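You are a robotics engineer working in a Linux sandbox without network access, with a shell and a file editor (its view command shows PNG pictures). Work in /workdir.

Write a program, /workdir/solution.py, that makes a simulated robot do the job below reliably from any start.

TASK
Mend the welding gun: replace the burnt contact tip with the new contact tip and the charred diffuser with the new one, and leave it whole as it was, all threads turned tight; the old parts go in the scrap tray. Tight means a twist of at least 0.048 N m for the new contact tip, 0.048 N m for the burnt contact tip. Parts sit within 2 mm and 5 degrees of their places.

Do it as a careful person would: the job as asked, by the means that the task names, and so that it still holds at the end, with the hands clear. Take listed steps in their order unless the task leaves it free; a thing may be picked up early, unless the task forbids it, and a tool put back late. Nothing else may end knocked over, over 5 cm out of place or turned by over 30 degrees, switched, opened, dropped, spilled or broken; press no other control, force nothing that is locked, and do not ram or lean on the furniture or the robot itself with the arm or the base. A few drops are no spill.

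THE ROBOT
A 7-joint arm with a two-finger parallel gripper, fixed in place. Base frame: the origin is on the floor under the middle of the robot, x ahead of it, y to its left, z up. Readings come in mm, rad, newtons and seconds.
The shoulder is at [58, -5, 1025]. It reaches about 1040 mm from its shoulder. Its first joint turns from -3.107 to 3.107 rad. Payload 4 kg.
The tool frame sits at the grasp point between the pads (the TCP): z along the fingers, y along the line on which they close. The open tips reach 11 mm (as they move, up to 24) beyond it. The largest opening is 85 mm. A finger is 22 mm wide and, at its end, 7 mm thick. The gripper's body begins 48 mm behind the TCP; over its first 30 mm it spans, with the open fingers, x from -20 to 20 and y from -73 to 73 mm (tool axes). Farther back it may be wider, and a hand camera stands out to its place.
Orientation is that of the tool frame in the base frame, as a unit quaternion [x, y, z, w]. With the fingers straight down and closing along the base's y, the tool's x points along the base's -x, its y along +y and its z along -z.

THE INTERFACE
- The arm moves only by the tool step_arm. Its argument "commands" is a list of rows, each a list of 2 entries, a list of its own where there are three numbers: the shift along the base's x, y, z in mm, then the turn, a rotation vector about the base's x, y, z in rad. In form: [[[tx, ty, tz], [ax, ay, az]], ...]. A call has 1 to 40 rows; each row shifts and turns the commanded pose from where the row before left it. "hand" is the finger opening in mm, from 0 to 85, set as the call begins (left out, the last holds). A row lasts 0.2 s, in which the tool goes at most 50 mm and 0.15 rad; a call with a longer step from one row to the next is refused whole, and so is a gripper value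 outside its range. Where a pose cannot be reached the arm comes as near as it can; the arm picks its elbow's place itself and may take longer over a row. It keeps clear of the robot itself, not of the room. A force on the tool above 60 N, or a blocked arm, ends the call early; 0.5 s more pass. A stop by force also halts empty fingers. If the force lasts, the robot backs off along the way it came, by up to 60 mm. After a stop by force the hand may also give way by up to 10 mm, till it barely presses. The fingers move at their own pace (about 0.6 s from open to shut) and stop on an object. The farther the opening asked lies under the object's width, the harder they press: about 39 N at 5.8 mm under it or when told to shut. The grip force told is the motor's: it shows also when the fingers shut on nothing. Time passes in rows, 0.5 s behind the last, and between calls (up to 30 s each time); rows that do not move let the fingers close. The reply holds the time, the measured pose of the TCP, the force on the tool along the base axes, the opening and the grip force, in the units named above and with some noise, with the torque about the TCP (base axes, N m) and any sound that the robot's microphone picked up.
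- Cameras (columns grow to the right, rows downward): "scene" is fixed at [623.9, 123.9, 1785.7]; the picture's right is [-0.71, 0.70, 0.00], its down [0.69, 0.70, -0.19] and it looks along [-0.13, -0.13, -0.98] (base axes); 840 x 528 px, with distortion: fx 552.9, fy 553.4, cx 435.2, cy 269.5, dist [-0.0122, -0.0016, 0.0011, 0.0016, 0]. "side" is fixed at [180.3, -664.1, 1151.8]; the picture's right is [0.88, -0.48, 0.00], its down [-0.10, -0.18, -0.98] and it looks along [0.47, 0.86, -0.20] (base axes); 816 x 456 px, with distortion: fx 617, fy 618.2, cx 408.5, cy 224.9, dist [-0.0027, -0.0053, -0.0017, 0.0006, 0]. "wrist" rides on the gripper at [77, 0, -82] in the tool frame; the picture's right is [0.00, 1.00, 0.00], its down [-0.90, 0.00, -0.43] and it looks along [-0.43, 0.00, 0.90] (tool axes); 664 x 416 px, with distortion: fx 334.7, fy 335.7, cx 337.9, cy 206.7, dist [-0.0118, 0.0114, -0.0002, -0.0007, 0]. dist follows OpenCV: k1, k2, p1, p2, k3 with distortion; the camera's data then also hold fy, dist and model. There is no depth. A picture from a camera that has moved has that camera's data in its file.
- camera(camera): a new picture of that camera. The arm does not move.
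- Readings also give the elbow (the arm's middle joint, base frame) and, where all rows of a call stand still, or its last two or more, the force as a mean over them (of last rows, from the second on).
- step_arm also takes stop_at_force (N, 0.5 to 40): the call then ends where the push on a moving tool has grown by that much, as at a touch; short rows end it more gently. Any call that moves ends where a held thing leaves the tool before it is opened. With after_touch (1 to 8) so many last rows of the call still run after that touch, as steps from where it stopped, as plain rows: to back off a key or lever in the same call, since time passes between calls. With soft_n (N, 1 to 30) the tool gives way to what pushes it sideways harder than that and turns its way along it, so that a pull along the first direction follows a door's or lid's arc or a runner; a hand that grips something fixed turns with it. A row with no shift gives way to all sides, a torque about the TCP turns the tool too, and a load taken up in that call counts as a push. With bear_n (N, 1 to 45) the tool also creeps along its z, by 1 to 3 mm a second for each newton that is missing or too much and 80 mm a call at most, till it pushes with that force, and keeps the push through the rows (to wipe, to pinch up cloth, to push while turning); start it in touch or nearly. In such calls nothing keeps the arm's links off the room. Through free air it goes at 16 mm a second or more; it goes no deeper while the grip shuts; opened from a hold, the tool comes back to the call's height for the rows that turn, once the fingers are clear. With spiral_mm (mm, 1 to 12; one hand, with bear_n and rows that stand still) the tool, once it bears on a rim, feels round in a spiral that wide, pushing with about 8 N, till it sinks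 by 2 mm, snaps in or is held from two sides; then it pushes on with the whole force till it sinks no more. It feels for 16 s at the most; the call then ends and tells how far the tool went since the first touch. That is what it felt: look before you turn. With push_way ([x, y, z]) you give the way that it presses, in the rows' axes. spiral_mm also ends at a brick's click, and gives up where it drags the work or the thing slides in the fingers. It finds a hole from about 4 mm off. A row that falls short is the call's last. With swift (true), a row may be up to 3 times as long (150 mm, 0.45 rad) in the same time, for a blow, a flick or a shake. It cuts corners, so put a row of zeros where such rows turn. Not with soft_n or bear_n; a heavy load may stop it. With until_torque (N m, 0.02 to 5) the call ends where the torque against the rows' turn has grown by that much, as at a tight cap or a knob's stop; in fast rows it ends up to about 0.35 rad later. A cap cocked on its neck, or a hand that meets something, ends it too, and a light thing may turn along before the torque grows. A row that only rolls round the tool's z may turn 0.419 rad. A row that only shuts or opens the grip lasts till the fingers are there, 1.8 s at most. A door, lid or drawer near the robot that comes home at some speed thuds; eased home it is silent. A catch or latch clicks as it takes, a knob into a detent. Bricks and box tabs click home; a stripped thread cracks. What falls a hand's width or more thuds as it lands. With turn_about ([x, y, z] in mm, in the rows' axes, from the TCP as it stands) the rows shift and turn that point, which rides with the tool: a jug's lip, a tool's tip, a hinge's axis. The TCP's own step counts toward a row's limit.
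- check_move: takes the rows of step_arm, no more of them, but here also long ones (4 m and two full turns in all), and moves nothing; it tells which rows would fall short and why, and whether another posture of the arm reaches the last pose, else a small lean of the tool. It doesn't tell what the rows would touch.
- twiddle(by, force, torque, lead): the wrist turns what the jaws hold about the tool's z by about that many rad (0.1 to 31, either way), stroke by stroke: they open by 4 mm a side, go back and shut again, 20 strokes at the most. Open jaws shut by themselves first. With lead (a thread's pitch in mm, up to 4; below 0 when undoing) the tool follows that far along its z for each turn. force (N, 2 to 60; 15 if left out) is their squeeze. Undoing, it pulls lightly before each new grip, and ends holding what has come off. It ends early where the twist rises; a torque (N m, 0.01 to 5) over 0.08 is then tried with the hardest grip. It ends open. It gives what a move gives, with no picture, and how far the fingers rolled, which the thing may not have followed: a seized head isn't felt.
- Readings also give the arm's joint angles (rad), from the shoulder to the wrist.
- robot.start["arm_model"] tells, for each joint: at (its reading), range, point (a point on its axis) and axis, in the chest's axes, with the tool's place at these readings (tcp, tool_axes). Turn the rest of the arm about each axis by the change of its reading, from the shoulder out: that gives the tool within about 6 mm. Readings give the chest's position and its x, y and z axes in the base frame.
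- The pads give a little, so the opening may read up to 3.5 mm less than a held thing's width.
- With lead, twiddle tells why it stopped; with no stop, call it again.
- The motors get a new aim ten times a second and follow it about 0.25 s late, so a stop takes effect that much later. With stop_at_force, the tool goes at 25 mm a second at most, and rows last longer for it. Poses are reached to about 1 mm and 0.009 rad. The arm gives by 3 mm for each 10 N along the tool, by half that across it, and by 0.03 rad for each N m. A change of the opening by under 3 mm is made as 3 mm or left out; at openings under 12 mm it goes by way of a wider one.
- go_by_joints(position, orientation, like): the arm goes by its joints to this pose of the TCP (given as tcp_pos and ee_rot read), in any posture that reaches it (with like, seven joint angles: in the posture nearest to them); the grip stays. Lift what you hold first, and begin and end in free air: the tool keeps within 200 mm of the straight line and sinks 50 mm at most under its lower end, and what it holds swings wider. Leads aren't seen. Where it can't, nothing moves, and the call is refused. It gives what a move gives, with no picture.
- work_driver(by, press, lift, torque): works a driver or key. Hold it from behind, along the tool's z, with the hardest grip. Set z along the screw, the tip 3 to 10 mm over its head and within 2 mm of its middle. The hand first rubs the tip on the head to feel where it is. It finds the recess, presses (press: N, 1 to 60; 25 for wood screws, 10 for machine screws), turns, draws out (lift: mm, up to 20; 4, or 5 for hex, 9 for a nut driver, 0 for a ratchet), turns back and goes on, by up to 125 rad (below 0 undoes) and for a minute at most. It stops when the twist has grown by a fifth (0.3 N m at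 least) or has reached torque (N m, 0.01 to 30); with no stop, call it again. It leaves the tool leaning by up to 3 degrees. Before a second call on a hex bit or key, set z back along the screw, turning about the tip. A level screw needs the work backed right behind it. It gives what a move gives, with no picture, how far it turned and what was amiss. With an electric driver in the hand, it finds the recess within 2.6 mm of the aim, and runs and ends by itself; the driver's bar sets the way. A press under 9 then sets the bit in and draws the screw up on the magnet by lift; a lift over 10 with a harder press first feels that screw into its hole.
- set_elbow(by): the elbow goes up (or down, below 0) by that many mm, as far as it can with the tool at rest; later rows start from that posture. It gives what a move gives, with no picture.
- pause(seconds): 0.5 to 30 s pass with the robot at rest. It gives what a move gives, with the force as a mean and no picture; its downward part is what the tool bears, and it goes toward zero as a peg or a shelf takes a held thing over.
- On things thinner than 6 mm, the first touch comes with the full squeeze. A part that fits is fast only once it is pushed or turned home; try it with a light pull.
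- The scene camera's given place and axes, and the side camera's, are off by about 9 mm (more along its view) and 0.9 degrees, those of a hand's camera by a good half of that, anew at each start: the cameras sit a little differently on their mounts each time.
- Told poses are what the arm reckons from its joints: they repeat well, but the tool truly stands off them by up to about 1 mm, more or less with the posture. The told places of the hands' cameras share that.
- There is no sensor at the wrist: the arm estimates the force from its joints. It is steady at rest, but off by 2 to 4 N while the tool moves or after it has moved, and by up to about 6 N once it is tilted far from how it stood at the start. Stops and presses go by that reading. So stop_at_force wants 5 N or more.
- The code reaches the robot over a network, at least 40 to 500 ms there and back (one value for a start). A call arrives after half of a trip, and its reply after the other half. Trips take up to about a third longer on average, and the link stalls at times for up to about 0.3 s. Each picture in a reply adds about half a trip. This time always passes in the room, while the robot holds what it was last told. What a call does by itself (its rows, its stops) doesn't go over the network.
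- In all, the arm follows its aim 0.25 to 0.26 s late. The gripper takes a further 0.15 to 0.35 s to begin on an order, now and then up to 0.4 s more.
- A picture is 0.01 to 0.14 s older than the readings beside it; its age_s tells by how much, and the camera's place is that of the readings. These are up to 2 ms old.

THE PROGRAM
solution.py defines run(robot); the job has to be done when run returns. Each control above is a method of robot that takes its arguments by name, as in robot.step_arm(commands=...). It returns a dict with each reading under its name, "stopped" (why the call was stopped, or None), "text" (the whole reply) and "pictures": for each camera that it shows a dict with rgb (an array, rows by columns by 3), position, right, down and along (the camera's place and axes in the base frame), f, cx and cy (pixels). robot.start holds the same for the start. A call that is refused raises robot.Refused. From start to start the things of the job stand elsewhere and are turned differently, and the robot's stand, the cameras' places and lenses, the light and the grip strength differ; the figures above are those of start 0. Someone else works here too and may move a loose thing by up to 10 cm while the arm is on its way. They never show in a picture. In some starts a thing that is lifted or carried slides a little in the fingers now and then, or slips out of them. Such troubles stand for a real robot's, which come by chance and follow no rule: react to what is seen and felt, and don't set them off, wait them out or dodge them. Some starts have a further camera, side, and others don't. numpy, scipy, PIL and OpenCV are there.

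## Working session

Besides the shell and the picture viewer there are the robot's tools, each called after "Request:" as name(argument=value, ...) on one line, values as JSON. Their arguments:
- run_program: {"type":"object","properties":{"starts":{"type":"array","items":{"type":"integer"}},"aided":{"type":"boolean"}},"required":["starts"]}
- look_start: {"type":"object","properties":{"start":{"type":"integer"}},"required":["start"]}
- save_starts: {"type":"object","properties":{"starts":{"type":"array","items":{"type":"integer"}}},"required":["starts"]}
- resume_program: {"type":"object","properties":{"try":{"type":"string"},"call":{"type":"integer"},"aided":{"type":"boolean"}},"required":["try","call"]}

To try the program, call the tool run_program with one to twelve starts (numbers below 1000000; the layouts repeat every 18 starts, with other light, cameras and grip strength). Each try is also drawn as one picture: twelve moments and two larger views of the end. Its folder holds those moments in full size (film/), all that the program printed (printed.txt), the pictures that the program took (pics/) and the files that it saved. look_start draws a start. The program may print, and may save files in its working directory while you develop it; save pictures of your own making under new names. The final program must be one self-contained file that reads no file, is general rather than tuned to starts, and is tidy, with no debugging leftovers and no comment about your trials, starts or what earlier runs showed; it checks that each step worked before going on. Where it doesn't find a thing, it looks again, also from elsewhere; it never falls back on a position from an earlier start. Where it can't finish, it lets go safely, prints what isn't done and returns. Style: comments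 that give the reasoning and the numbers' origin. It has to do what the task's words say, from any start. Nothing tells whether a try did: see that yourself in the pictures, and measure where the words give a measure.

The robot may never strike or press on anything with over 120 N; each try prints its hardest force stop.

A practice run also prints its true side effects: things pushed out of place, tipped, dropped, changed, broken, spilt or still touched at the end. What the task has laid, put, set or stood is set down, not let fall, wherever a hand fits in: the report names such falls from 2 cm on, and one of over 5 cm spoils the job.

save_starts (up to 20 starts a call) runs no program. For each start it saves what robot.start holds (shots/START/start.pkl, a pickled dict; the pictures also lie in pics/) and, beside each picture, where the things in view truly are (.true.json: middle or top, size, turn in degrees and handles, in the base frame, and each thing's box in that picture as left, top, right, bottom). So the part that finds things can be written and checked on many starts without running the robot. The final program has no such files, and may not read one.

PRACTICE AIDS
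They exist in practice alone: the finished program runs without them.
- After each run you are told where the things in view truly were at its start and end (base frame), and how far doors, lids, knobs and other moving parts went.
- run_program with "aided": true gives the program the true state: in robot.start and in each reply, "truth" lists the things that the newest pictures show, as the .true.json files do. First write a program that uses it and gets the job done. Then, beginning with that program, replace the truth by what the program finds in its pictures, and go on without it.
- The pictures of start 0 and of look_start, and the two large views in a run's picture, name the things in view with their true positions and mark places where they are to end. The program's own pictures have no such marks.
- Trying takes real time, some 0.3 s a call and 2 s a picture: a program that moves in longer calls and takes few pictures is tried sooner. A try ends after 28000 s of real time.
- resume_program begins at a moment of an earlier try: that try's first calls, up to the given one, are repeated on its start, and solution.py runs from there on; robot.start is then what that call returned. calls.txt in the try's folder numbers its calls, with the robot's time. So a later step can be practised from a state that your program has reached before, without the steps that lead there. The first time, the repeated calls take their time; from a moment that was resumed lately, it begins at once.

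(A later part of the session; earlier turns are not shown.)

```bash
cd /workdir && ls runs/026_start38 && cut -c1-260 runs/026_start38/log.txt | head -120
```

```text
calls.txt
film
film.png
log.txt
pics
printed.txt
rec.pkl
solution.py
survey #0 0s
   refine gas nozzle [6, 7, 8] [529.4 100.1 873.6] d [0.4 0.2 0. ] 0.41  err [-0.6  0.1 -0.4] tilt 0
   search new contact tip [0, 1, 2, 3, 4, 5] [([423.0, 119.0, 746.0], 'L4', (0.5)), ([435.0, 120.0, 758.0], 'S1', (0.29)), ([435.0, 121.0, 758.0], 'S-1', (0.28))] 
   search new diffuser [0, 1, 2, 3, 4, 5] [([577.0, 33.0, 751.0], 'S1', (0.39)), ([731.0, 374.0, 749.0], 'L-9', (0.27)), ([577.0, 32.0, 749.0], 'L88', (0.25))] holes -0.03/-0.01
remove #22 43s gas nozzle
take #22 43s gas nozzle
  grip gas nozzle [529.7 100.  891.9] yaw 270 pitch 0 w 25.2 f 49 [ 0.2 -0.  18.3] -0
   #28 63s step_arm {'bear_n': 16} [529.1, 99.9, 928.9] F [1.4, -1.9, -1.0] w 25.2 heard: pop
park #29 66s
  DROPPED gas nozzle [501.4  79.5 991.8]
   #32 70s step_arm {'hand': 45.0} [486.4, 69.7, 971.8] F [0.7, -0.5, 0.2] w 45.6 heard: thud
LOST #32 70s gas nozzle
   #34 74s pause {'seconds': 2} [486.5, 69.7, 971.8] F [0.9, -0.3, 0.0] w 39.6 
   search gas nozzle [9, 10] [([416.0, -8.0, 752.0], 'L-176', (0.34)), ([444.0, -15.0, 778.0], 'S-1', (0.12)), ([542.0, 140.0, 786.0], 'S1', (0.09))] 
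   search gas nozzle [11, 12] [([416.0, -8.0, 752.0], 'L-176', (0.28)), ([277.0, -6.0, 752.0], 'L89', (0.17)), ([277.0, -50.0, 752.0], 'L-88', (0.15))] 
  inspect gas nozzle -> (array([415.9,  -8.4, 752.1]), '0.28', ' err [-1.1  0.6 -0.9] tilt 90')
  inspect gas nozzle -> (array([415.9,  -8.4, 752.1]), '0.28', ' err [-1.1  0.6 -0.9] tilt 90')
remove #48 100s burnt contact tip
take #48 100s burnt contact tip
  grip burnt contact tip [530.   99.9 911.9] yaw 180 pitch -0 w 12.0 f 49 [-0.8 -0.  20.3] 0
   #62 188s twiddle {'by': -31, 'force': 60, 'lead': -1.25} [529.6, 99.6, 914.7] F [-0.2, -1.6, 0.8] w 18.3 fingers rolled: -13.265 | strokes: 5
   #63 258s twiddle {'by': -31, 'force': 60, 'lead': -1.25} [530.7, 100.5, 922.2] F [0.6, -0.3, 0.2] w 12.0 fingers rolled: -12.566 | strokes: 5 | stopped: it has come off its thread and is still held
  grip burnt contact tip [530.6 100.5 922.3] yaw 400 pitch -0 w 12.0 f 49 [-0.8 -0.  20.4] 0
put_in_tray #65 261s
  DROPPED burnt contact tip [530.6 100.  976.8]
LOST #68 265s burnt contact tip
   #70 269s pause {'seconds': 2} [515.9, 123.5, 973.6] F [-0.2, -0.7, 2.4] w 26.4 
   refine burnt contact tip [13, 14] [529.2 100.  898.2] d [-0.2 -0.1  6.6] 0.40  err [-0.8 -0.   1.2] tilt 0
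  inspect burnt contact tip -> (array([529.2, 100. , 898.2]), '0.40', ' err [-0.8 -0.   1.2] tilt 0')
take #77 282s burnt contact tip
  grip burnt contact tip [529.7  99.8 918.6] yaw 210 pitch -0 w 12.0 f 49 [-0.1 -0.  20.3] 0
   #86 365s twiddle {'by': -31, 'force': 60, 'lead': -1.25} [529.3, 99.9, 920.8] F [0.1, 0.2, 0.4] w 18.3 fingers rolled: -12.758 | strokes: 6
   #87 429s twiddle {'by': -31, 'force': 60, 'lead': -1.25} [529.5, 99.6, 921.9] F [1.6, -1.1, 1.7] w 18.3 fingers rolled: -9.442 | strokes: 5
   #88 492s twiddle {'by': -31, 'force': 60, 'lead': -1.25} [529.6, 100.0, 923.1] F [-1.3, -0.9, 0.4] w 18.3 fingers rolled: -9.442 | strokes: 5
   #89 556s twiddle {'by': -31, 'force': 60, 'lead': -1.25} [529.8, 100.0, 923.9] F [0.1, -1.8, 1.4] w 18.3 fingers rolled: -9.442 | strokes: 5
LOST #89 556s burnt contact tip
   #91 560s pause {'seconds': 2} [529.9, 100.0, 923.9] F [0.0, -1.7, 1.5] w 26.4 
   refine burnt contact tip [15, 16] [529.2  99.9 898.2] d [-0.2 -0.2  6.6] 0.40  err [-0.8 -0.1  1.2] tilt 0
  inspect burnt contact tip -> (array([529.2,  99.9, 898.2]), '0.40', ' err [-0.8 -0.1  1.2] tilt 0')
take #98 573s burnt contact tip
  grip burnt contact tip [529.8 100.  918.9] yaw 210 pitch 0 w 12.0 f 49 [-0.2 -0.  20.7] -0
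   #108 658s twiddle {'by': -31, 'force': 60, 'lead': -1.25} [529.1, 99.2, 920.4] F [0.9, 0.4, 0.3] w 18.3 fingers rolled: -12.758 | strokes: 6
   #109 722s twiddle {'by': -31, 'force': 60, 'lead': -1.25} [529.5, 99.6, 921.7] F [-0.9, -1.6, 1.2] w 18.3 fingers rolled: -9.442 | strokes: 5
   #110 785s twiddle {'by': -31, 'force': 60, 'lead': -1.25} [529.5, 99.7, 922.7] F [1.1, -1.6, -0.3] w 18.3 fingers rolled: -9.442 | strokes: 5
   #111 848s twiddle {'by': -31, 'force': 60, 'lead': -1.25} [529.6, 99.6, 924.1] F [0.8, 1.1, 1.7] w 18.3 fingers rolled: -9.442 | strokes: 5
LOST #111 848s burnt contact tip
   #113 853s pause {'seconds': 2} [529.7, 99.6, 924.1] F [0.6, 1.2, 1.7] w 26.4 
   refine burnt contact tip [17, 18] [529.2  99.8 898.4] d [-0.2 -0.3  6.8] 0.40  err [-0.8 -0.2  1.4] tilt 0
  inspect burnt contact tip -> (array([529.2,  99.8, 898.4]), '0.40', ' err [-0.8 -0.2  1.4] tilt 0')
take #120 865s burnt contact tip
  grip burnt contact tip [529.8 100.2 919.8] yaw 210 pitch 0 w 12.0 f 49 [-0.4 -0.  21.4] -0
   #132 953s twiddle {'by': -31, 'force': 60, 'lead': -1.25} [529.4, 99.5, 921.8] F [-2.1, -1.3, 0.0] w 18.3 fingers rolled: -12.758 | strokes: 6
   #133 1016s twiddle {'by': -31, 'force': 60, 'lead': -1.25} [529.4, 99.7, 923.1] F [1.6, -2.8, 0.0] w 18.3 fingers rolled: -9.442 | strokes: 5
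   #134 1081s twiddle {'by': -31, 'force': 60, 'lead': -1.25} [529.2, 99.7, 924.3] F [0.4, -1.1, 1.0] w 18.3 fingers rolled: -9.442 | strokes: 5
   #135 1144s twiddle {'by': -31, 'force': 60, 'lead': -1.25} [529.1, 99.5, 925.8] F [2.3, -1.8, 1.7] w 18.3 fingers rolled: -9.442 | strokes: 5
LOST #135 1144s burnt contact tip
   #137 1148s pause {'seconds': 2} [529.1, 99.5, 925.8] F [2.1, -1.6, 1.5] w 26.4 
   refine burnt contact tip [19, 20] [529.3 100.  898.5] d [-0.1 -0.   6.9] 0.40  err [-0.7  0.   1.5] tilt 0
  inspect burnt contact tip -> (array([529.3, 100. , 898.5]), '0.40', ' err [-0.7  0.   1.5] tilt 0')
take #144 1161s burnt contact tip
  grip burnt contact tip [529.2  99.7 919.1] yaw 210 pitch 0 w 12.0 f 48 [ 0.4 -0.  20.6] -0
   #156 1251s twiddle {'by': -31, 'force': 60, 'lead': -1.25} [529.7, 100.0, 921.1] F [-0.5, -1.4, 0.5] w 18.9 fingers rolled: -8.57 | strokes: 8
   #157 1327s twiddle {'by': -31, 'force': 60, 'lead': -1.25} [529.5, 100.8, 922.5] F [0.1, -1.2, 0.9] w 18.9 fingers rolled: -9.39 | strokes: 8
   #158 1396s twiddle {'by': -31, 'force': 60, 'lead': -1.25} [528.6, 99.2, 924.3] F [1.8, 0.4, 1.1] w 18.9 fingers rolled: -11.537 | strokes: 6
   #159 1479s twiddle {'by': -31, 'force': 60, 'lead': -1.25} [529.5, 99.8, 925.7] F [0.7, -1.3, 0.9] w 18.9 fingers rolled: -8.831 | strokes: 8
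LOST #159 1479s burnt contact tip
   #161 1484s pause {'seconds': 2} [529.5, 99.8, 925.6] F [0.7, -1.1, 0.9] w 25.5 
   refine burnt contact tip [21, 22] [529.2  99.6 898.1] d [-0.2 -0.5  6.5] 0.40  err [-0.8 -0.4  1.1] tilt 0
  inspect burnt contact tip -> (array([529.2,  99.6, 898.1]), '0.40', ' err [-0.8 -0.4  1.1] tilt 0')
take #168 1494s burnt contact tip
  grip burnt contact tip [529.8  99.7 918.7] yaw 210 pitch -0 w 12.0 f 49 [-0.2 -0.  20.6] 0
   #174 1574s twiddle {'by': -31, 'force': 60, 'lead': -1.25} [529.5, 99.4, 920.7] F [0.5, -2.0, 1.8] w 18.3 fingers rolled: -12.758 | strokes: 6
   #175 1639s twiddle {'by': -31, 'force': 60, 'lead': -1.25} [529.1, 99.4, 922.6] F [0.8, 0.0, 0.6] w 18.3 fingers rolled: -9.442 | strokes: 5
   #176 1703s twiddle {'by': -31, 'force': 60, 'lead': -1.25} [529.8, 99.8, 924.5] F [0.4, -0.3, -0.1] w 18.3 fingers rolled: -9.442 | strokes: 5
   #177 1766s twiddle {'by': -31, 'force': 60, 'lead': -1.25} [529.3, 99.5, 926.1] F [-0.3, -1.8, 2.2] w 18.3 fingers rolled: -9.442 | strokes: 5
LOST #177 1766s burnt contact tip
   #179 1770s pause {'seconds': 2} [529.3, 99.5, 926.1] F [-0.4, -1.6, 2.1] w 26.4 
   refine burnt contact tip [23, 24] [529.2  99.9 897.7] d [-0.2 -0.2  6.1] 0.38  err [-0.8 -0.1  0.7] tilt 0
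  inspect burnt contact tip -> (array([529.2,  99.9, 897.7]), '0.38', ' err [-0.8 -0.1  0.7] tilt 0')
take #186 1782s burnt contact tip
  grip burnt contact tip [529.2  99.7 918.6] yaw 210 pitch -0 w 12.0 f 49 [ 0.4 -0.  20.9] 0
   #197 1870s twiddle {'by': -31, 'force': 60, 'lead': -1.25} [529.8, 99.6, 920.1] F [0.9, 0.3, 1.2] w 18.9 fingers rolled: -7.871 | strokes: 8
   #198 1937s twiddle {'by': -31, 'force': 60, 'lead': -1.25} [529.8, 99.8, 921.6] F [1.0, -0.8, 1.0] w 18.3 fingers rolled: -11.188 | strokes: 6
   #199 2008s twiddle {'by': -31, 'force': 60, 'lead': -1.25} [529.1, 100.4, 923.4] F [-0.1, -2.7, 0.8] w 18.9 fingers rolled: -8.133 | strokes: 6
   #200 2074s twiddle {'by': -31, 'force': 60, 'lead': -1.25} [529.0, 99.2, 925.2] F [0.2, 0.7, 0.4] w 18.3 fingers rolled: -10.838 | strokes: 5
LOST #200 2074s burnt contact tip
   #202 2078s pause {'seconds': 2} [529.0, 99.3, 925.2] F [0.1, 0.7, 0.3] w 25.5 
   refine burnt contact tip [25, 26] [529.3 100.  898. ] d [-0.1 -0.1  6.4] 0.42  err [-0.7  0.   1. ] tilt 0
  inspect burnt contact tip -> (array([529.3, 100. , 898. ]), '0.42', ' err [-0.7  0.   1. ] tilt 0')
take #209 2091s burnt contact tip
  grip burnt contact tip [529.7 100.  918.6] yaw 210 pitch 0 w 12.0 f 49 [-0.2 -0.  20.6] -0
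   #219 2177s twiddle {'by': -31, 'force': 60, 'lead': -1.25} [529.6, 99.8, 921.1] F [0.9, -0.1, -2.0] w 18.3 fingers rolled: -12.758 | strokes: 6
   #220 2242s twiddle {'by': -31, 'force': 60, 'lead': -1.25} [529.0, 99.3, 922.8] F [1.4, -0.2, 0.4] w 18.3 fingers rolled: -9.442 | strokes: 5
   #221 2323s twiddle {'by': -31, 'force': 60, 'lead': -1.25} [529.5, 99.6, 924.1] F [0.0, -0.6, 0.6] w 18.9 fingers rolled: -8.395 | strokes: 8
   #222 2393s twiddle {'by': -31, 'force': 60, 'lead': -1.25} [530.1, 100.0, 925.6] F [1.4, -1.2, 0.6] w 18.3 fingers rolled: -11.537 | strokes: 6
LOST #222 2393s burnt contact tip
   #224 2397s pause {'seconds': 2} [530.1, 100.0, 925.6] F [1.5, -0.9, 0.7] w 26.4 
   refine burnt contact tip [27, 28] [529.3 100.  898.2] d [-0.1 -0.1  6.6] 0.40  err [-0.7 -0.   1.2] tilt 0
  inspect burnt contact tip -> (array([529.3, 100. , 898.2]), '0.40', ' err [-0.7 -0.   1.2] tilt 0')
   refine burnt contact tip [29, 30] [529.1 100.1 898. ] d [-0.3  0.   6.4] 0.40  err [-0.9  0.1  1. ] tilt 0
  inspect burnt contact tip -> (array([529.1, 100.1, 898. ]), '0.40', ' err [-0.9  0.1  1. ] tilt 0')
withdraw #237 2419s
```

```bash
cd /workdir && grep -n "burnt\|DROPPED\|LOST\|put_in_tray\|thud" runs/026_start42/log.txt | cut -c1-300 | head -60; cat runs/026_start42/printed.txt | tail -30
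```

```text
17:remove #53 98s burnt contact tip
18:take #53 98s burnt contact tip
19:  grip burnt contact tip [581.2  50.8 912.1] yaw 180 pitch -0 w 12.1 f 38 [-0.5  0.  20.7] 0
22:  grip burnt contact tip [580.8  50.4 923.3] yaw 380 pitch -0 w 12.1 f 38 [-0.5  0.  20.5] 0
23:put_in_tray #70 255s
24:  DROPPED burnt contact tip [529.8  96.3 957.6]
25:   #73 259s step_arm {'hand': 32} [521.6, 104.5, 938.1] F [1.1, -1.2, 0.3] w 31.6 heard: thud
26:LOST #73 259s burnt contact tip
28:   search burnt contact tip [12, 13] [([536.0, 124.0, 745.0], 'L38', (0.3)), ([525.0, 118.0, 757.0], 'S-1', (0.27)), ([572.0, 227.0, 753.0], 'L37', (0.21))] 
29:  inspect burnt contact tip -> None
31:   search burnt contact tip [14, 15, 16, 17, 18, 19] [([536.0, 122.0, 745.0], 'L30', (0.35)), ([566.0, 142.0, 757.0], 'S-1', (0.18)), ([641.0, -184.0, 757.0], 'S1', (0.12))] 
32:   search burnt contact tip [20, 21] [([532.0, 119.0, 745.0], 'L17', (0.31)), ([565.0, 233.0, 745.0], 'L87', (0.27)), ([569.0, 194.0, 765.0], 'S1', (0.22))] 
33:  inspect burnt contact tip -> (array([531.9, 119.3, 745.4]), '0.31', ' err [-2.1 -1.7 -3.6] tilt 69')
34:take #108 323s burnt contact tip
35:pull_clear #108 323s burnt contact tip
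36:   refine burnt contact tip [22, 23] [581.8  49.  888.8] d [ 1.  -1.6 -2.6] 0.00  err [ 47.8 -72.  139.8] tilt 69
37:  inspect burnt contact tip -> None
41:put_in_tray #121 346s
42:  DROPPED charred diffuser [504.2 121.2 922.5]
43:   #124 350s step_arm {'hand': 39.0} [484.7, 138.4, 912.3] F [2.0, -1.5, -0.3] w 39.4 heard: thud
44:LOST #124 350s charred diffuser
101:remove #278 755s burnt contact tip
103:   search burnt contact tip [50, 51, 52, 53, 54, 55] [([536.0, 121.0, 745.0], 'L31', (0.35)), ([745.0, 465.0, 745.0], 'L-88', (0.28)), ([485.0, 174.0, 761.0], 'S1', (0.25))] 
104:   search burnt contact tip [56, 57] [([490.0, 172.0, 761.0], 'S-1', (0.3)), ([490.0, 172.0, 761.0], 'S-1', (0.3)), ([532.0, 119.0, 745.0], 'L17', (0.29))] 
105:   search burnt contact tip [58, 59] [([598.0, 135.0, 753.0], 'L101', (0.36)), ([535.0, 122.0, 745.0], 'L30', (0.28)), ([578.0, 218.0, 753.0], 'L-157', (0.25))] 
106:  inspect burnt contact tip -> None
107:  inspect burnt contact tip -> None
108:   search burnt contact tip [60, 61] [([814.0, 377.0, 745.0], 'L-34', (0.2)), ([783.0, 407.0, 745.0], 'L-56', (0.17)), ([750.0, 519.0, 757.0], 'S1', (0.13))] 
109:  inspect burnt contact tip -> None
110:   search burnt contact tip [62, 63] [([484.0, 179.0, 761.0], 'S-1', (0.33)), ([484.0, 179.0, 761.0], 'S-1', (0.33)), ([585.0, 246.0, 745.0], 'L-161', (0.32))] 
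111:  inspect burnt contact tip -> (array([483.6, 178.6, 761.4]), '0.33', ' err [-50.4  57.6  12.4] tilt 69')
The gun is mended and the old parts are in the scrap tray.
cpu 42 elbow 1112 {'LOST': 2, 'LOOK_OVER': 2, '-> None': 5, 'take #': 7, 'snap': 1, 'thud': 2}
```

View /workdir/runs/026_start42/film.png

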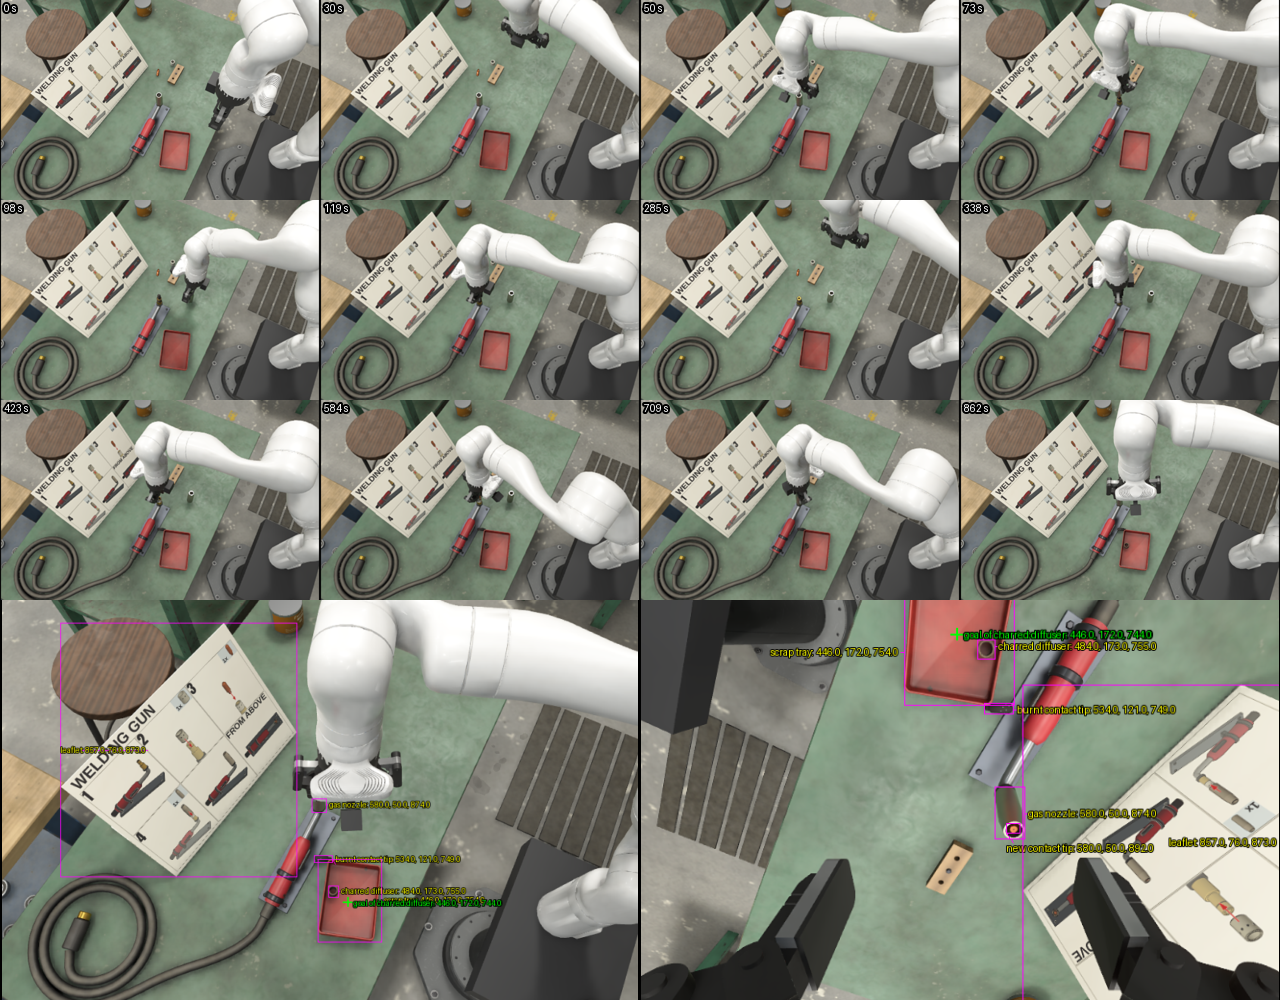

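```bash
cd /workdir && cut -c1-250 runs/026_start36/log.txt | head -150; cat runs/026_start36/printed.txt | tail
```

```text
survey #0 0s
   refine gas nozzle [6, 7, 8] [680.  100.1 874. ] d [ 0.3 -0.3  1. ] 0.42  err [-0.   0.1 -0. ] tilt 0
   search new contact tip [0, 1, 2, 3, 4, 5] [([565.0, 83.0, 746.0], 'L13', (0.47)), ([567.0, 86.0, 758.0], 'S-1', (0.19)), ([568.0, 84.0, 758.0], 'S1', (0.19))] 
   search new diffuser [0, 1, 2, 3, 4, 5] [([745.0, 43.0, 751.0], 'S1', (0.39)), ([745.0, 43.0, 749.0], 'L-170', (0.3)), ([818.0, 195.0, 749.0], 'L95', (0.28))] holes -0.03/0.01
remove #22 43s gas nozzle
take #22 43s gas nozzle
  grip gas nozzle [679.9 100.8 891.6] yaw 270 pitch -0 w 25.2 f 48 [-0.7  0.  17.6] 0
   #28 63s step_arm {'bear_n': 16} [680.5, 100.1, 913.4] F [2.3, 0.9, -1.9] w 25.2 heard: pop
park #29 66s
   in hand gas nozzle 9 exp [-0.7  0.  17.6] 0.1 got [-1.5  0.  19.3] -1.3 0.42 true [-0.4 -0.5 17.2] 0
  carry -> (array([596. , -10.1, 797.3]), 270, 1) [-0.1  0.8 -0.1  1.5  0.2  0.9  1.5]
   #37 78s step_arm {'stop_at_force': 7} [596.7, -10.5, 795.9] F [2.8, 0.4, 2.7] w 25.2 stopped in row 8: touch
   search gas nozzle [10, 11] [([597.0, -12.0, 778.0], 'S1', (0.41)), ([596.0, -27.0, 752.0], 'L90', (0.13)), ([567.0, 85.0, 778.0], 'S1', (0.08))] 
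  inspect gas nozzle -> (array([596.8, -12.3, 778. ]), '0.41', ' err [-0.2  0.7 -0. ] tilt 0')
remove #46 92s burnt contact tip
take #46 92s burnt contact tip
  grip burnt contact tip [680.2 100.5 911.9] yaw 180 pitch 0 w 12.0 f 48 [-0.2  0.  19.9] -0
   #58 175s twiddle {'by': -31, 'force': 60, 'lead': -1.25} [679.9, 100.4, 914.6] F [2.7, 0.2, -0.2] w 18.5 fingers rolled: -12.566 | strokes: 5
   #59 248s twiddle {'by': -31, 'force': 60, 'lead': -1.25} [680.0, 100.2, 917.4] F [1.4, 0.7, 1.0] w 18.5 fingers rolled: -12.566 | strokes: 5
   #60 268s twiddle {'by': -31, 'force': 60, 'lead': -1.25} [679.9, 100.5, 923.2] F [2.0, 0.6, -0.3] w 12.0 fingers rolled: -3.142 | strokes: 2 | stopped: it has come off its thread and is still held
  grip burnt contact tip [679.8 100.5 923. ] yaw 360 pitch 0 w 12.0 f 49 [-0.3  0.  19.7] -0
put_in_tray #62 270s
  DROPPED burnt contact tip [659.  119.1 973.8]
   #65 275s step_arm {'hand': 32} [637.4, 137.3, 970.7] F [3.7, -1.1, -1.0] w 31.5 heard: thud
LOST #65 275s burnt contact tip
   #67 279s pause {'seconds': 2} [637.6, 137.2, 970.7] F [3.7, -1.3, -1.4] w 26.5 
   search burnt contact tip [12, 13] [([659.0, 119.0, 766.0], 'S1', (0.43)), ([673.0, 249.0, 766.0], 'S1', (0.32)), ([667.0, 114.0, 754.0], 'L-29', (0.21))] 
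  inspect burnt contact tip -> (array([658.9, 118.9, 766. ]), '0.43', ' err [-0.1 -0.1 -0. ] tilt 0')
take #74 288s burnt contact tip
   refine burnt contact tip [14] [659.  118.8 766. ] d [ 0.1 -0.1  0. ] 0.40  err [-0.  -0.2 -0. ] tilt 0
  grip burnt contact tip [647.4 116.2 781.2] yaw 195 pitch -45 w 12.0 f 49 [-2.4  0.  19.2] 45
put_in_tray #86 318s
   in hand burnt contact tip 16 exp [-2.4  0.  19.2] 45.0 got [-2.7  0.  19.6] 41.4 0.20 true [-2.   0.1 19.7] 0
  carry -> (array([530.6, 250.3, 778.4]), 180, -41) [ 1.2  0.8  0.6  2.2 -0.3 -0.3 -0.6]
   #95 332s step_arm {'stop_at_force': 7} [531.1, 250.1, 778.3] F [3.8, -0.1, 2.2] w 12.0 stopped in row 7: touch
   search burnt contact tip [17, 18] [([541.0, 251.0, 762.0], 'S1', (0.46)), ([529.0, 250.0, 750.0], 'L6', (0.2)), ([430.0, 185.0, 746.0], 'L88', (0.17))] 
  inspect burnt contact tip -> (array([540.8, 250.5, 762. ]), '0.46', ' err [-0.2  0.5 -0. ] tilt 0')
remove #104 347s charred diffuser
take #104 347s charred diffuser
  grip charred diffuser [680.3 100.5 885.4] yaw 90 pitch -0 w 18.9 f 48 [ 0.3  0.  16.4] 0
put_in_tray #111 363s
  DROPPED charred diffuser [605.9 162.2 937. ]
   #114 367s step_arm {'hand': 39.0} [596.1, 170.9, 914.5] F [1.7, -0.1, -0.7] w 38.9 heard: thud
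LOST #114 367s charred diffuser
   #116 372s pause {'seconds': 2} [596.1, 170.9, 914.7] F [2.0, -0.1, -0.8] w 32.8 
   search charred diffuser [19, 20] [([526.0, 145.0, 749.0], 'L-160', (0.25)), ([537.0, 255.0, 753.0], 'L-27', (0.23)), ([522.0, 144.0, 751.0], 'S1', (0.16))] 
  inspect charred diffuser -> None
LOOK_OVER #124 388s
   search charred diffuser [21, 22, 23, 24, 25, 26] [([522.0, 146.0, 749.0], 'L-84', (0.4)), ([521.0, 145.0, 751.0], 'S1', (0.34)), ([572.0, 80.0, 751.0], 'S1', (0.19))] 
   search charred diffuser [27, 28] [([522.0, 144.0, 751.0], 'S1', (0.42)), ([520.0, 145.0, 749.0], 'L174', (0.3)), ([541.0, 259.0, 753.0], 'L-146', (0.23))] 
  inspect charred diffuser -> (array([521.6, 143.5, 751. ]), '0.42', ' err [-0.4  0.5 -0. ] tilt 0')
take #148 432s charred diffuser
   refine charred diffuser [29] [521.6 143.6 751. ] d [0.  0.1 0. ] 0.03  err [-0.4  0.6 -0. ] tilt 0
LOST #152 440s charred diffuser
   #154 444s pause {'seconds': 2} [517.3, 136.1, 805.0] F [0.7, 0.4, 1.2] w 33.2 
   search charred diffuser [30, 31] [([522.0, 144.0, 751.0], 'S1', (0.26)), ([521.0, 146.0, 749.0], 'L-117', (0.26)), ([539.0, 265.0, 755.0], 'S1', (0.18))] 
  inspect charred diffuser -> None
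LOOK_OVER #161 454s
   search charred diffuser [32, 33, 34, 35, 36, 37] [([521.0, 146.0, 749.0], 'L-85', (0.39)), ([521.0, 145.0, 751.0], 'S1', (0.34)), ([572.0, 81.0, 751.0], 'S1', (0.2))] 
   search charred diffuser [38, 39] [([521.0, 138.0, 749.0], 'L82', (0.24)), ([522.0, 144.0, 751.0], 'S1', (0.22)), ([538.0, 260.0, 755.0], 'S1', (0.16))] 
  inspect charred diffuser -> None
   search charred diffuser [40, 41] [([522.0, 143.0, 751.0], 'S-1', (0.36)), ([503.0, 160.0, 749.0], 'L-23', (0.18)), ([554.0, 151.0, 755.0], 'S-1', (0.12))] 
   search charred diffuser [42, 43] [([522.0, 143.0, 751.0], 'S1', (0.41)), ([522.0, 145.0, 749.0], 'L-81', (0.3)), ([541.0, 259.0, 753.0], 'L-146', (0.23))] 
  inspect charred diffuser -> (array([521.6, 143.4, 751. ]), '0.41', ' err [-0.4  0.4 -0. ] tilt 0')
  inspect charred diffuser -> (array([521.6, 143.4, 751. ]), '0.41', ' err [-0.4  0.4 -0. ] tilt 0')
take #197 518s charred diffuser
   refine charred diffuser [44] [521.7 143.8 751. ] d [0.1 0.4 0. ] 0.03  err [-0.3  0.8 -0. ] tilt 0
LOST #201 526s charred diffuser
   #203 530s pause {'seconds': 2} [517.1, 136.5, 805.6] F [1.5, 0.3, 1.9] w 32.8 
   search charred diffuser [45, 46] [([522.0, 143.0, 751.0], 'S1', (0.26)), ([525.0, 145.0, 749.0], 'L-134', (0.25)), ([540.0, 262.0, 755.0], 'S1', (0.15))] 
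  inspect charred diffuser -> None
LOOK_OVER #210 540s
   search charred diffuser [47, 48, 49, 50, 51, 52] [([521.0, 146.0, 749.0], 'L-85', (0.4)), ([522.0, 145.0, 751.0], 'S1', (0.33)), ([572.0, 80.0, 751.0], 'S1', (0.19))] 
   search charred diffuser [53, 54] [([539.0, 261.0, 753.0], 'L-147', (0.29)), ([520.0, 146.0, 749.0], 'L-144', (0.23)), ([522.0, 143.0, 751.0], 'S1', (0.23))] 
  inspect charred diffuser -> None
   search charred diffuser [55, 56] [([522.0, 143.0, 751.0], 'S1', (0.35)), ([521.0, 143.0, 749.0], 'L149', (0.32)), ([554.0, 152.0, 755.0], 'S-1', (0.14))] 
   search charred diffuser [57, 58] [([540.0, 266.0, 753.0], 'L-158', (0.3)), ([520.0, 146.0, 749.0], 'L-110', (0.26)), ([522.0, 143.0, 751.0], 'S1', (0.25))] 
  inspect charred diffuser -> None
  inspect charred diffuser -> None
LOOK_OVER #246 603s
   search charred diffuser [59, 60, 61, 62, 63, 64, 65] [([525.0, 145.0, 749.0], 'L-133', (0.37)), ([521.0, 147.0, 751.0], 'S1', (0.33)), ([570.0, 80.0, 751.0], 'S1', (0.19))] 
   search charred diffuser [66, 67] [([523.0, 145.0, 749.0], 'L-157', (0.26)), ([542.0, 256.0, 753.0], 'L-61', (0.19)), ([522.0, 143.0, 751.0], 'S1', (0.17))] 
  inspect charred diffuser -> None
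   search charred diffuser [68, 69] [([522.0, 143.0, 751.0], 'S1', (0.34)), ([521.0, 143.0, 749.0], 'L151', (0.32)), ([554.0, 151.0, 755.0], 'S-1', (0.15))] 
   search charred diffuser [70, 71] [([541.0, 266.0, 753.0], 'L-157', (0.3)), ([522.0, 145.0, 749.0], 'L-126', (0.27)), ([522.0, 143.0, 751.0], 'S1', (0.25))] 
  inspect charred diffuser -> None
  inspect charred diffuser -> None
   refine charred diffuser [72, 73] [679.8 101.  858.2] d [ -0.1   0.9 -10.8] 0.00  err [157.8 -42.  107.2] tilt 0
  inspect charred diffuser -> None
install #291 682s new diffuser
   search new diffuser [74, 75] [([745.0, 43.0, 751.0], 'S1', (0.5)), ([744.0, 42.0, 749.0], 'L-95', (0.24)), ([693.0, -46.0, 749.0], 'L65', (0.03))] holes 0.18/-0.01
  inspect new diffuser -> (array([744.6,  43.1, 751. ]), '0.50', ' err [-0.4  0.1 -0. ] tilt 0')
take #297 692s new diffuser
   refine new diffuser [76] [744.2  42.8 751. ] d [-0.4 -0.3  0. ] 0.44  err [-0.8 -0.2 -0. ] tilt 0
  grip new diffuser [743.9  43.1 768. ] yaw 90 pitch 0 w 19.5 f 49 [ 0.3 -0.  17. ] -0
put_on #308 711s
   in hand new diffuser 77 exp [ 0.3 -0.  17. ] -0.2 got [ 0.4  0.  17.1] 0.5 0.41 true [ 0.3 -0.5 16.7] 0
  carry -> (array([680. , 100.7, 886. ]), 90, -1) [ 0.5  1.   1.   0.9 -0.8  1.5 -1.4]
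   #313 721s step_arm {'stop_at_force': 7} [679.9, 100.6, 885.9] F [1.9, -2.1, 4.4] w 19.5 stopped in row 12: touch
   #314 723s step_arm {'bear_n': 5} [680.0, 100.6, 885.9] F [1.9, -1.9, 6.1] w 19.5 
   refine new diffuser [78, 79] [680.  100.4 868.7] d [ 0.   0.2 -0.3] 0.50  err [-0.   0.4 -0.3] tilt 0
  inspect new diffuser -> (array([680. , 100.4, 868.7]), '0.50', ' err [-0.   0.4 -0.3] tilt 0')
install #323 738s new contact tip
   search new contact tip [80, 81] [([565.0, 79.0, 746.0], 'L12', (0.47)), ([568.0, 70.0, 758.0], 'S1', (0.09)), ([568.0, 70.0, 758.0], 'S1', (0.09))] 
  inspect new contact tip -> (array([565.2,  78.8, 746. ]), '0.47', ' err [ 0.2 -0.2 -0. ] tilt 90')
take #329 747s new contact tip
   refine new contact tip [82] [565.1  78.5 746. ] d [-0.1 -0.3  0. ] 0.41  err [ 0.1 -0.5 -0. ] tilt 90
  grip new contact tip [565.5  78.1 766. ] yaw 193 pitch -0 w 12.0 f 48 [-0.4 -0.  20. ] 90
put_on #344 773s
  DROPPED new contact tip [600.3  69.4 917. ]
   #347 780s step_arm {'hand': 32} [607.1, 71.7, 916.1] F [0.8, -0.6, -0.4] w 32.3 heard: thud
LOST #347 780s new contact tip
   #349 785s pause {'seconds': 2} [606.7, 71.0, 916.1] F [1.5, 0.4, -1.3] w 26.5 
   search new contact tip [83, 84] [([598.0, 51.0, 746.0], 'L-89', (0.29)), ([599.0, 39.0, 758.0], 'S-1', (0.18)), ([578.0, 193.0, 750.0], 'L-97', (0.09))] 
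  inspect new contact tip -> None
LOOK_OVER #357 799s
   search new contact tip [85, 86, 87, 88, 89, 90] [([598.0, 50.0, 746.0], 'L-88', (0.49)), ([597.0, 49.0, 758.0], 'S1', (0.37)), ([597.0, 49.0, 758.0], 'S1', (0.37))] 
   search new contact tip [91, 92] [([598.0, 50.0, 746.0], 'L-89', (0.5)), ([598.0, 49.0, 758.0], 'S-1', (0.3)), ([682.0, -44.0, 758.0], 'S1', (0.11))] 
  inspect new contact tip -> (array([598.1,  50.5, 746. ]), '0.50', ' err [ 0.1  0.5 -0. ] tilt 90')
take #382 848s new contact tip
   refine new contact tip [93] [598.3  50.7 746. ] d [0.2 0.3 0. ] 0.52  err [ 0.3  0.7 -0. ] tilt 90
  grip new contact tip [598.   46.8 766. ] yaw 91 pitch 0 w 12.0 f 49 [-3.9 -0.  20. ] 90
put_on #392 864s
   in hand new contact tip 94 exp [-3.9 -0.  20. ] 90.0 got [-4.   0.  21.1] 87.4 0.16 true [-3.9  0.2 19.8] 0
  carry -> (array([674.6, 120.3, 896.9]), 105, -87) [ 1.   1.7  1.7  0.8 -0.3  1.6 -1.6]
   #401 885s step_arm {'bear_n': 8, 'spiral_mm': 4} [674.5, 118.7, 901.3] F [1.4, 0.0, 1.0] w 12.0 the tool went since the first touch: [0.2, -2.9, -3.1] | stopped in row 8: it sank and bears again, or is held from two sides
   #406 899s go_by_joints {'position': [500.0, 100.0, 1090.0]} [500.0, 99.7, 1090.6] F [1.0, -1.0, -1.3] w 26.5 
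   refine new contact tip [95, 96] [680.3 100.  897.1] d [ 0.4 -0.1  5.1] 0.42  err [0.3 0.  0.1] tilt 0
  inspect new contact tip -> (array([680.3, 100. , 897.1]), '0.42', ' err [0.3 0.  0.1] tilt 0')
screw_tight #413 910s
   #422 986s twiddle {'by': 31, 'force': 30, 'torque': 0.12, 'lead': 1.25} [680.0, 100.2, 914.4] F [2.3, -0.8, 0.9] w 18.9 fingers rolled: 15.359 | strokes: 6
   #423 1049s twiddle {'by': 31, 'force': 30, 'torque': 0.12, 'lead': 1.25} [680.1, 100.1, 912.5] F [-0.3, -0.4, 0.3] w 18.5 fingers rolled: 9.652 | strokes: 6 | stopped: the twist at the wrist rose to the torque asked for
   #424 1062s twiddle {'by': 31, 'force': 30, 'torque': 0.12, 'lead': 1.25} [680.3, 100.0, 912.5] F [1.7, 0.2, 0.4] w 18.9 fingers rolled: 0.035 | strokes: 2 | stopped: the twist at the wrist rose to the torque asked for
   refine new contact tip [97, 98] [679.6 100.3 892.8] d [-0.4  0.2  0.8] 0.42  err [-0.4  0.3  0.8] tilt 0
  inspect new contact tip -> (array([679.6, 100.3, 892.8]), '0.42', ' err [-0.4  0.3  0.8] tilt 0')
install #433 1075s gas nozzle
   search gas nozzle [99, 100] [([597.0, -13.0, 778.0], 'S1', (0.37)), ([577.0, 2.0, 752.0], 'L-37', (0.12)), ([693.0, -48.0, 778.0], 'S-1', (0.04))] 
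  inspect gas nozzle -> (array([596.9, -12.8, 778. ]), '0.37', ' err [-0.1  0.2 -0. ] tilt 0')
take #439 1085s gas nozzle
   refine gas nozzle [101] [597.  -12.7 778. ] d [0.1 0.1 0. ] 0.36  err [ 0.   0.3 -0. ] tilt 0
  grip gas nozzle [597.8 -13.1 796. ] yaw 150 pitch 0 w 25.2 f 49 [-0.9  0.  18. ] -0
put_on #448 1103s
   in hand gas nozzle 102 exp [-0.9  0.  18. ] -0.0 got [-1.   0.  18.5] -0.5 0.39 true [-0.5 -0.4 17.8] 0
  carry -> (array([681. ,  99.5, 892.4]), 150, 1) [ 0.1  0.8 -0.   0.8  0.   1.5 -0.7]
   #453 1114s step_arm {'stop_at_force': 7} [681.2, 99.4, 905.6] F [3.0, 0.1, -0.8] w 25.2 stopped in row 22: touch
   #454 1117s step_arm {'bear_n': 12} [681.5, 99.2, 899.5] F [-3.8, -1.7, 10.0] w 25.2 
   refine gas nozzle [103, 104] [680.6  99.6 881.1] d [ 0.6 -0.6  7.1] 0.37  err [ 0.6 -0.4 -0.9] tilt 1
  inspect gas nozzle -> (array([680.6,  99.6, 881.1]), '0.37', ' err [ 0.6 -0.4 -0.9] tilt 1')
press_home #463 1131s
  grip gas nozzle [680.1 100.3 899.4] yaw 240 pitch 0 w 25.2 f 49 [-0.2 -0.  18.3] -0
Stopped: the hand can't get at the charred diffuser. Not done: see that the old parts are in the tray.
cpu 72 elbow 936 {'LOST': 5, 'LOOK_OVER': 6, '-> None': 12, 'take #': 11, 'snap': 1, 'thud': 3}
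```

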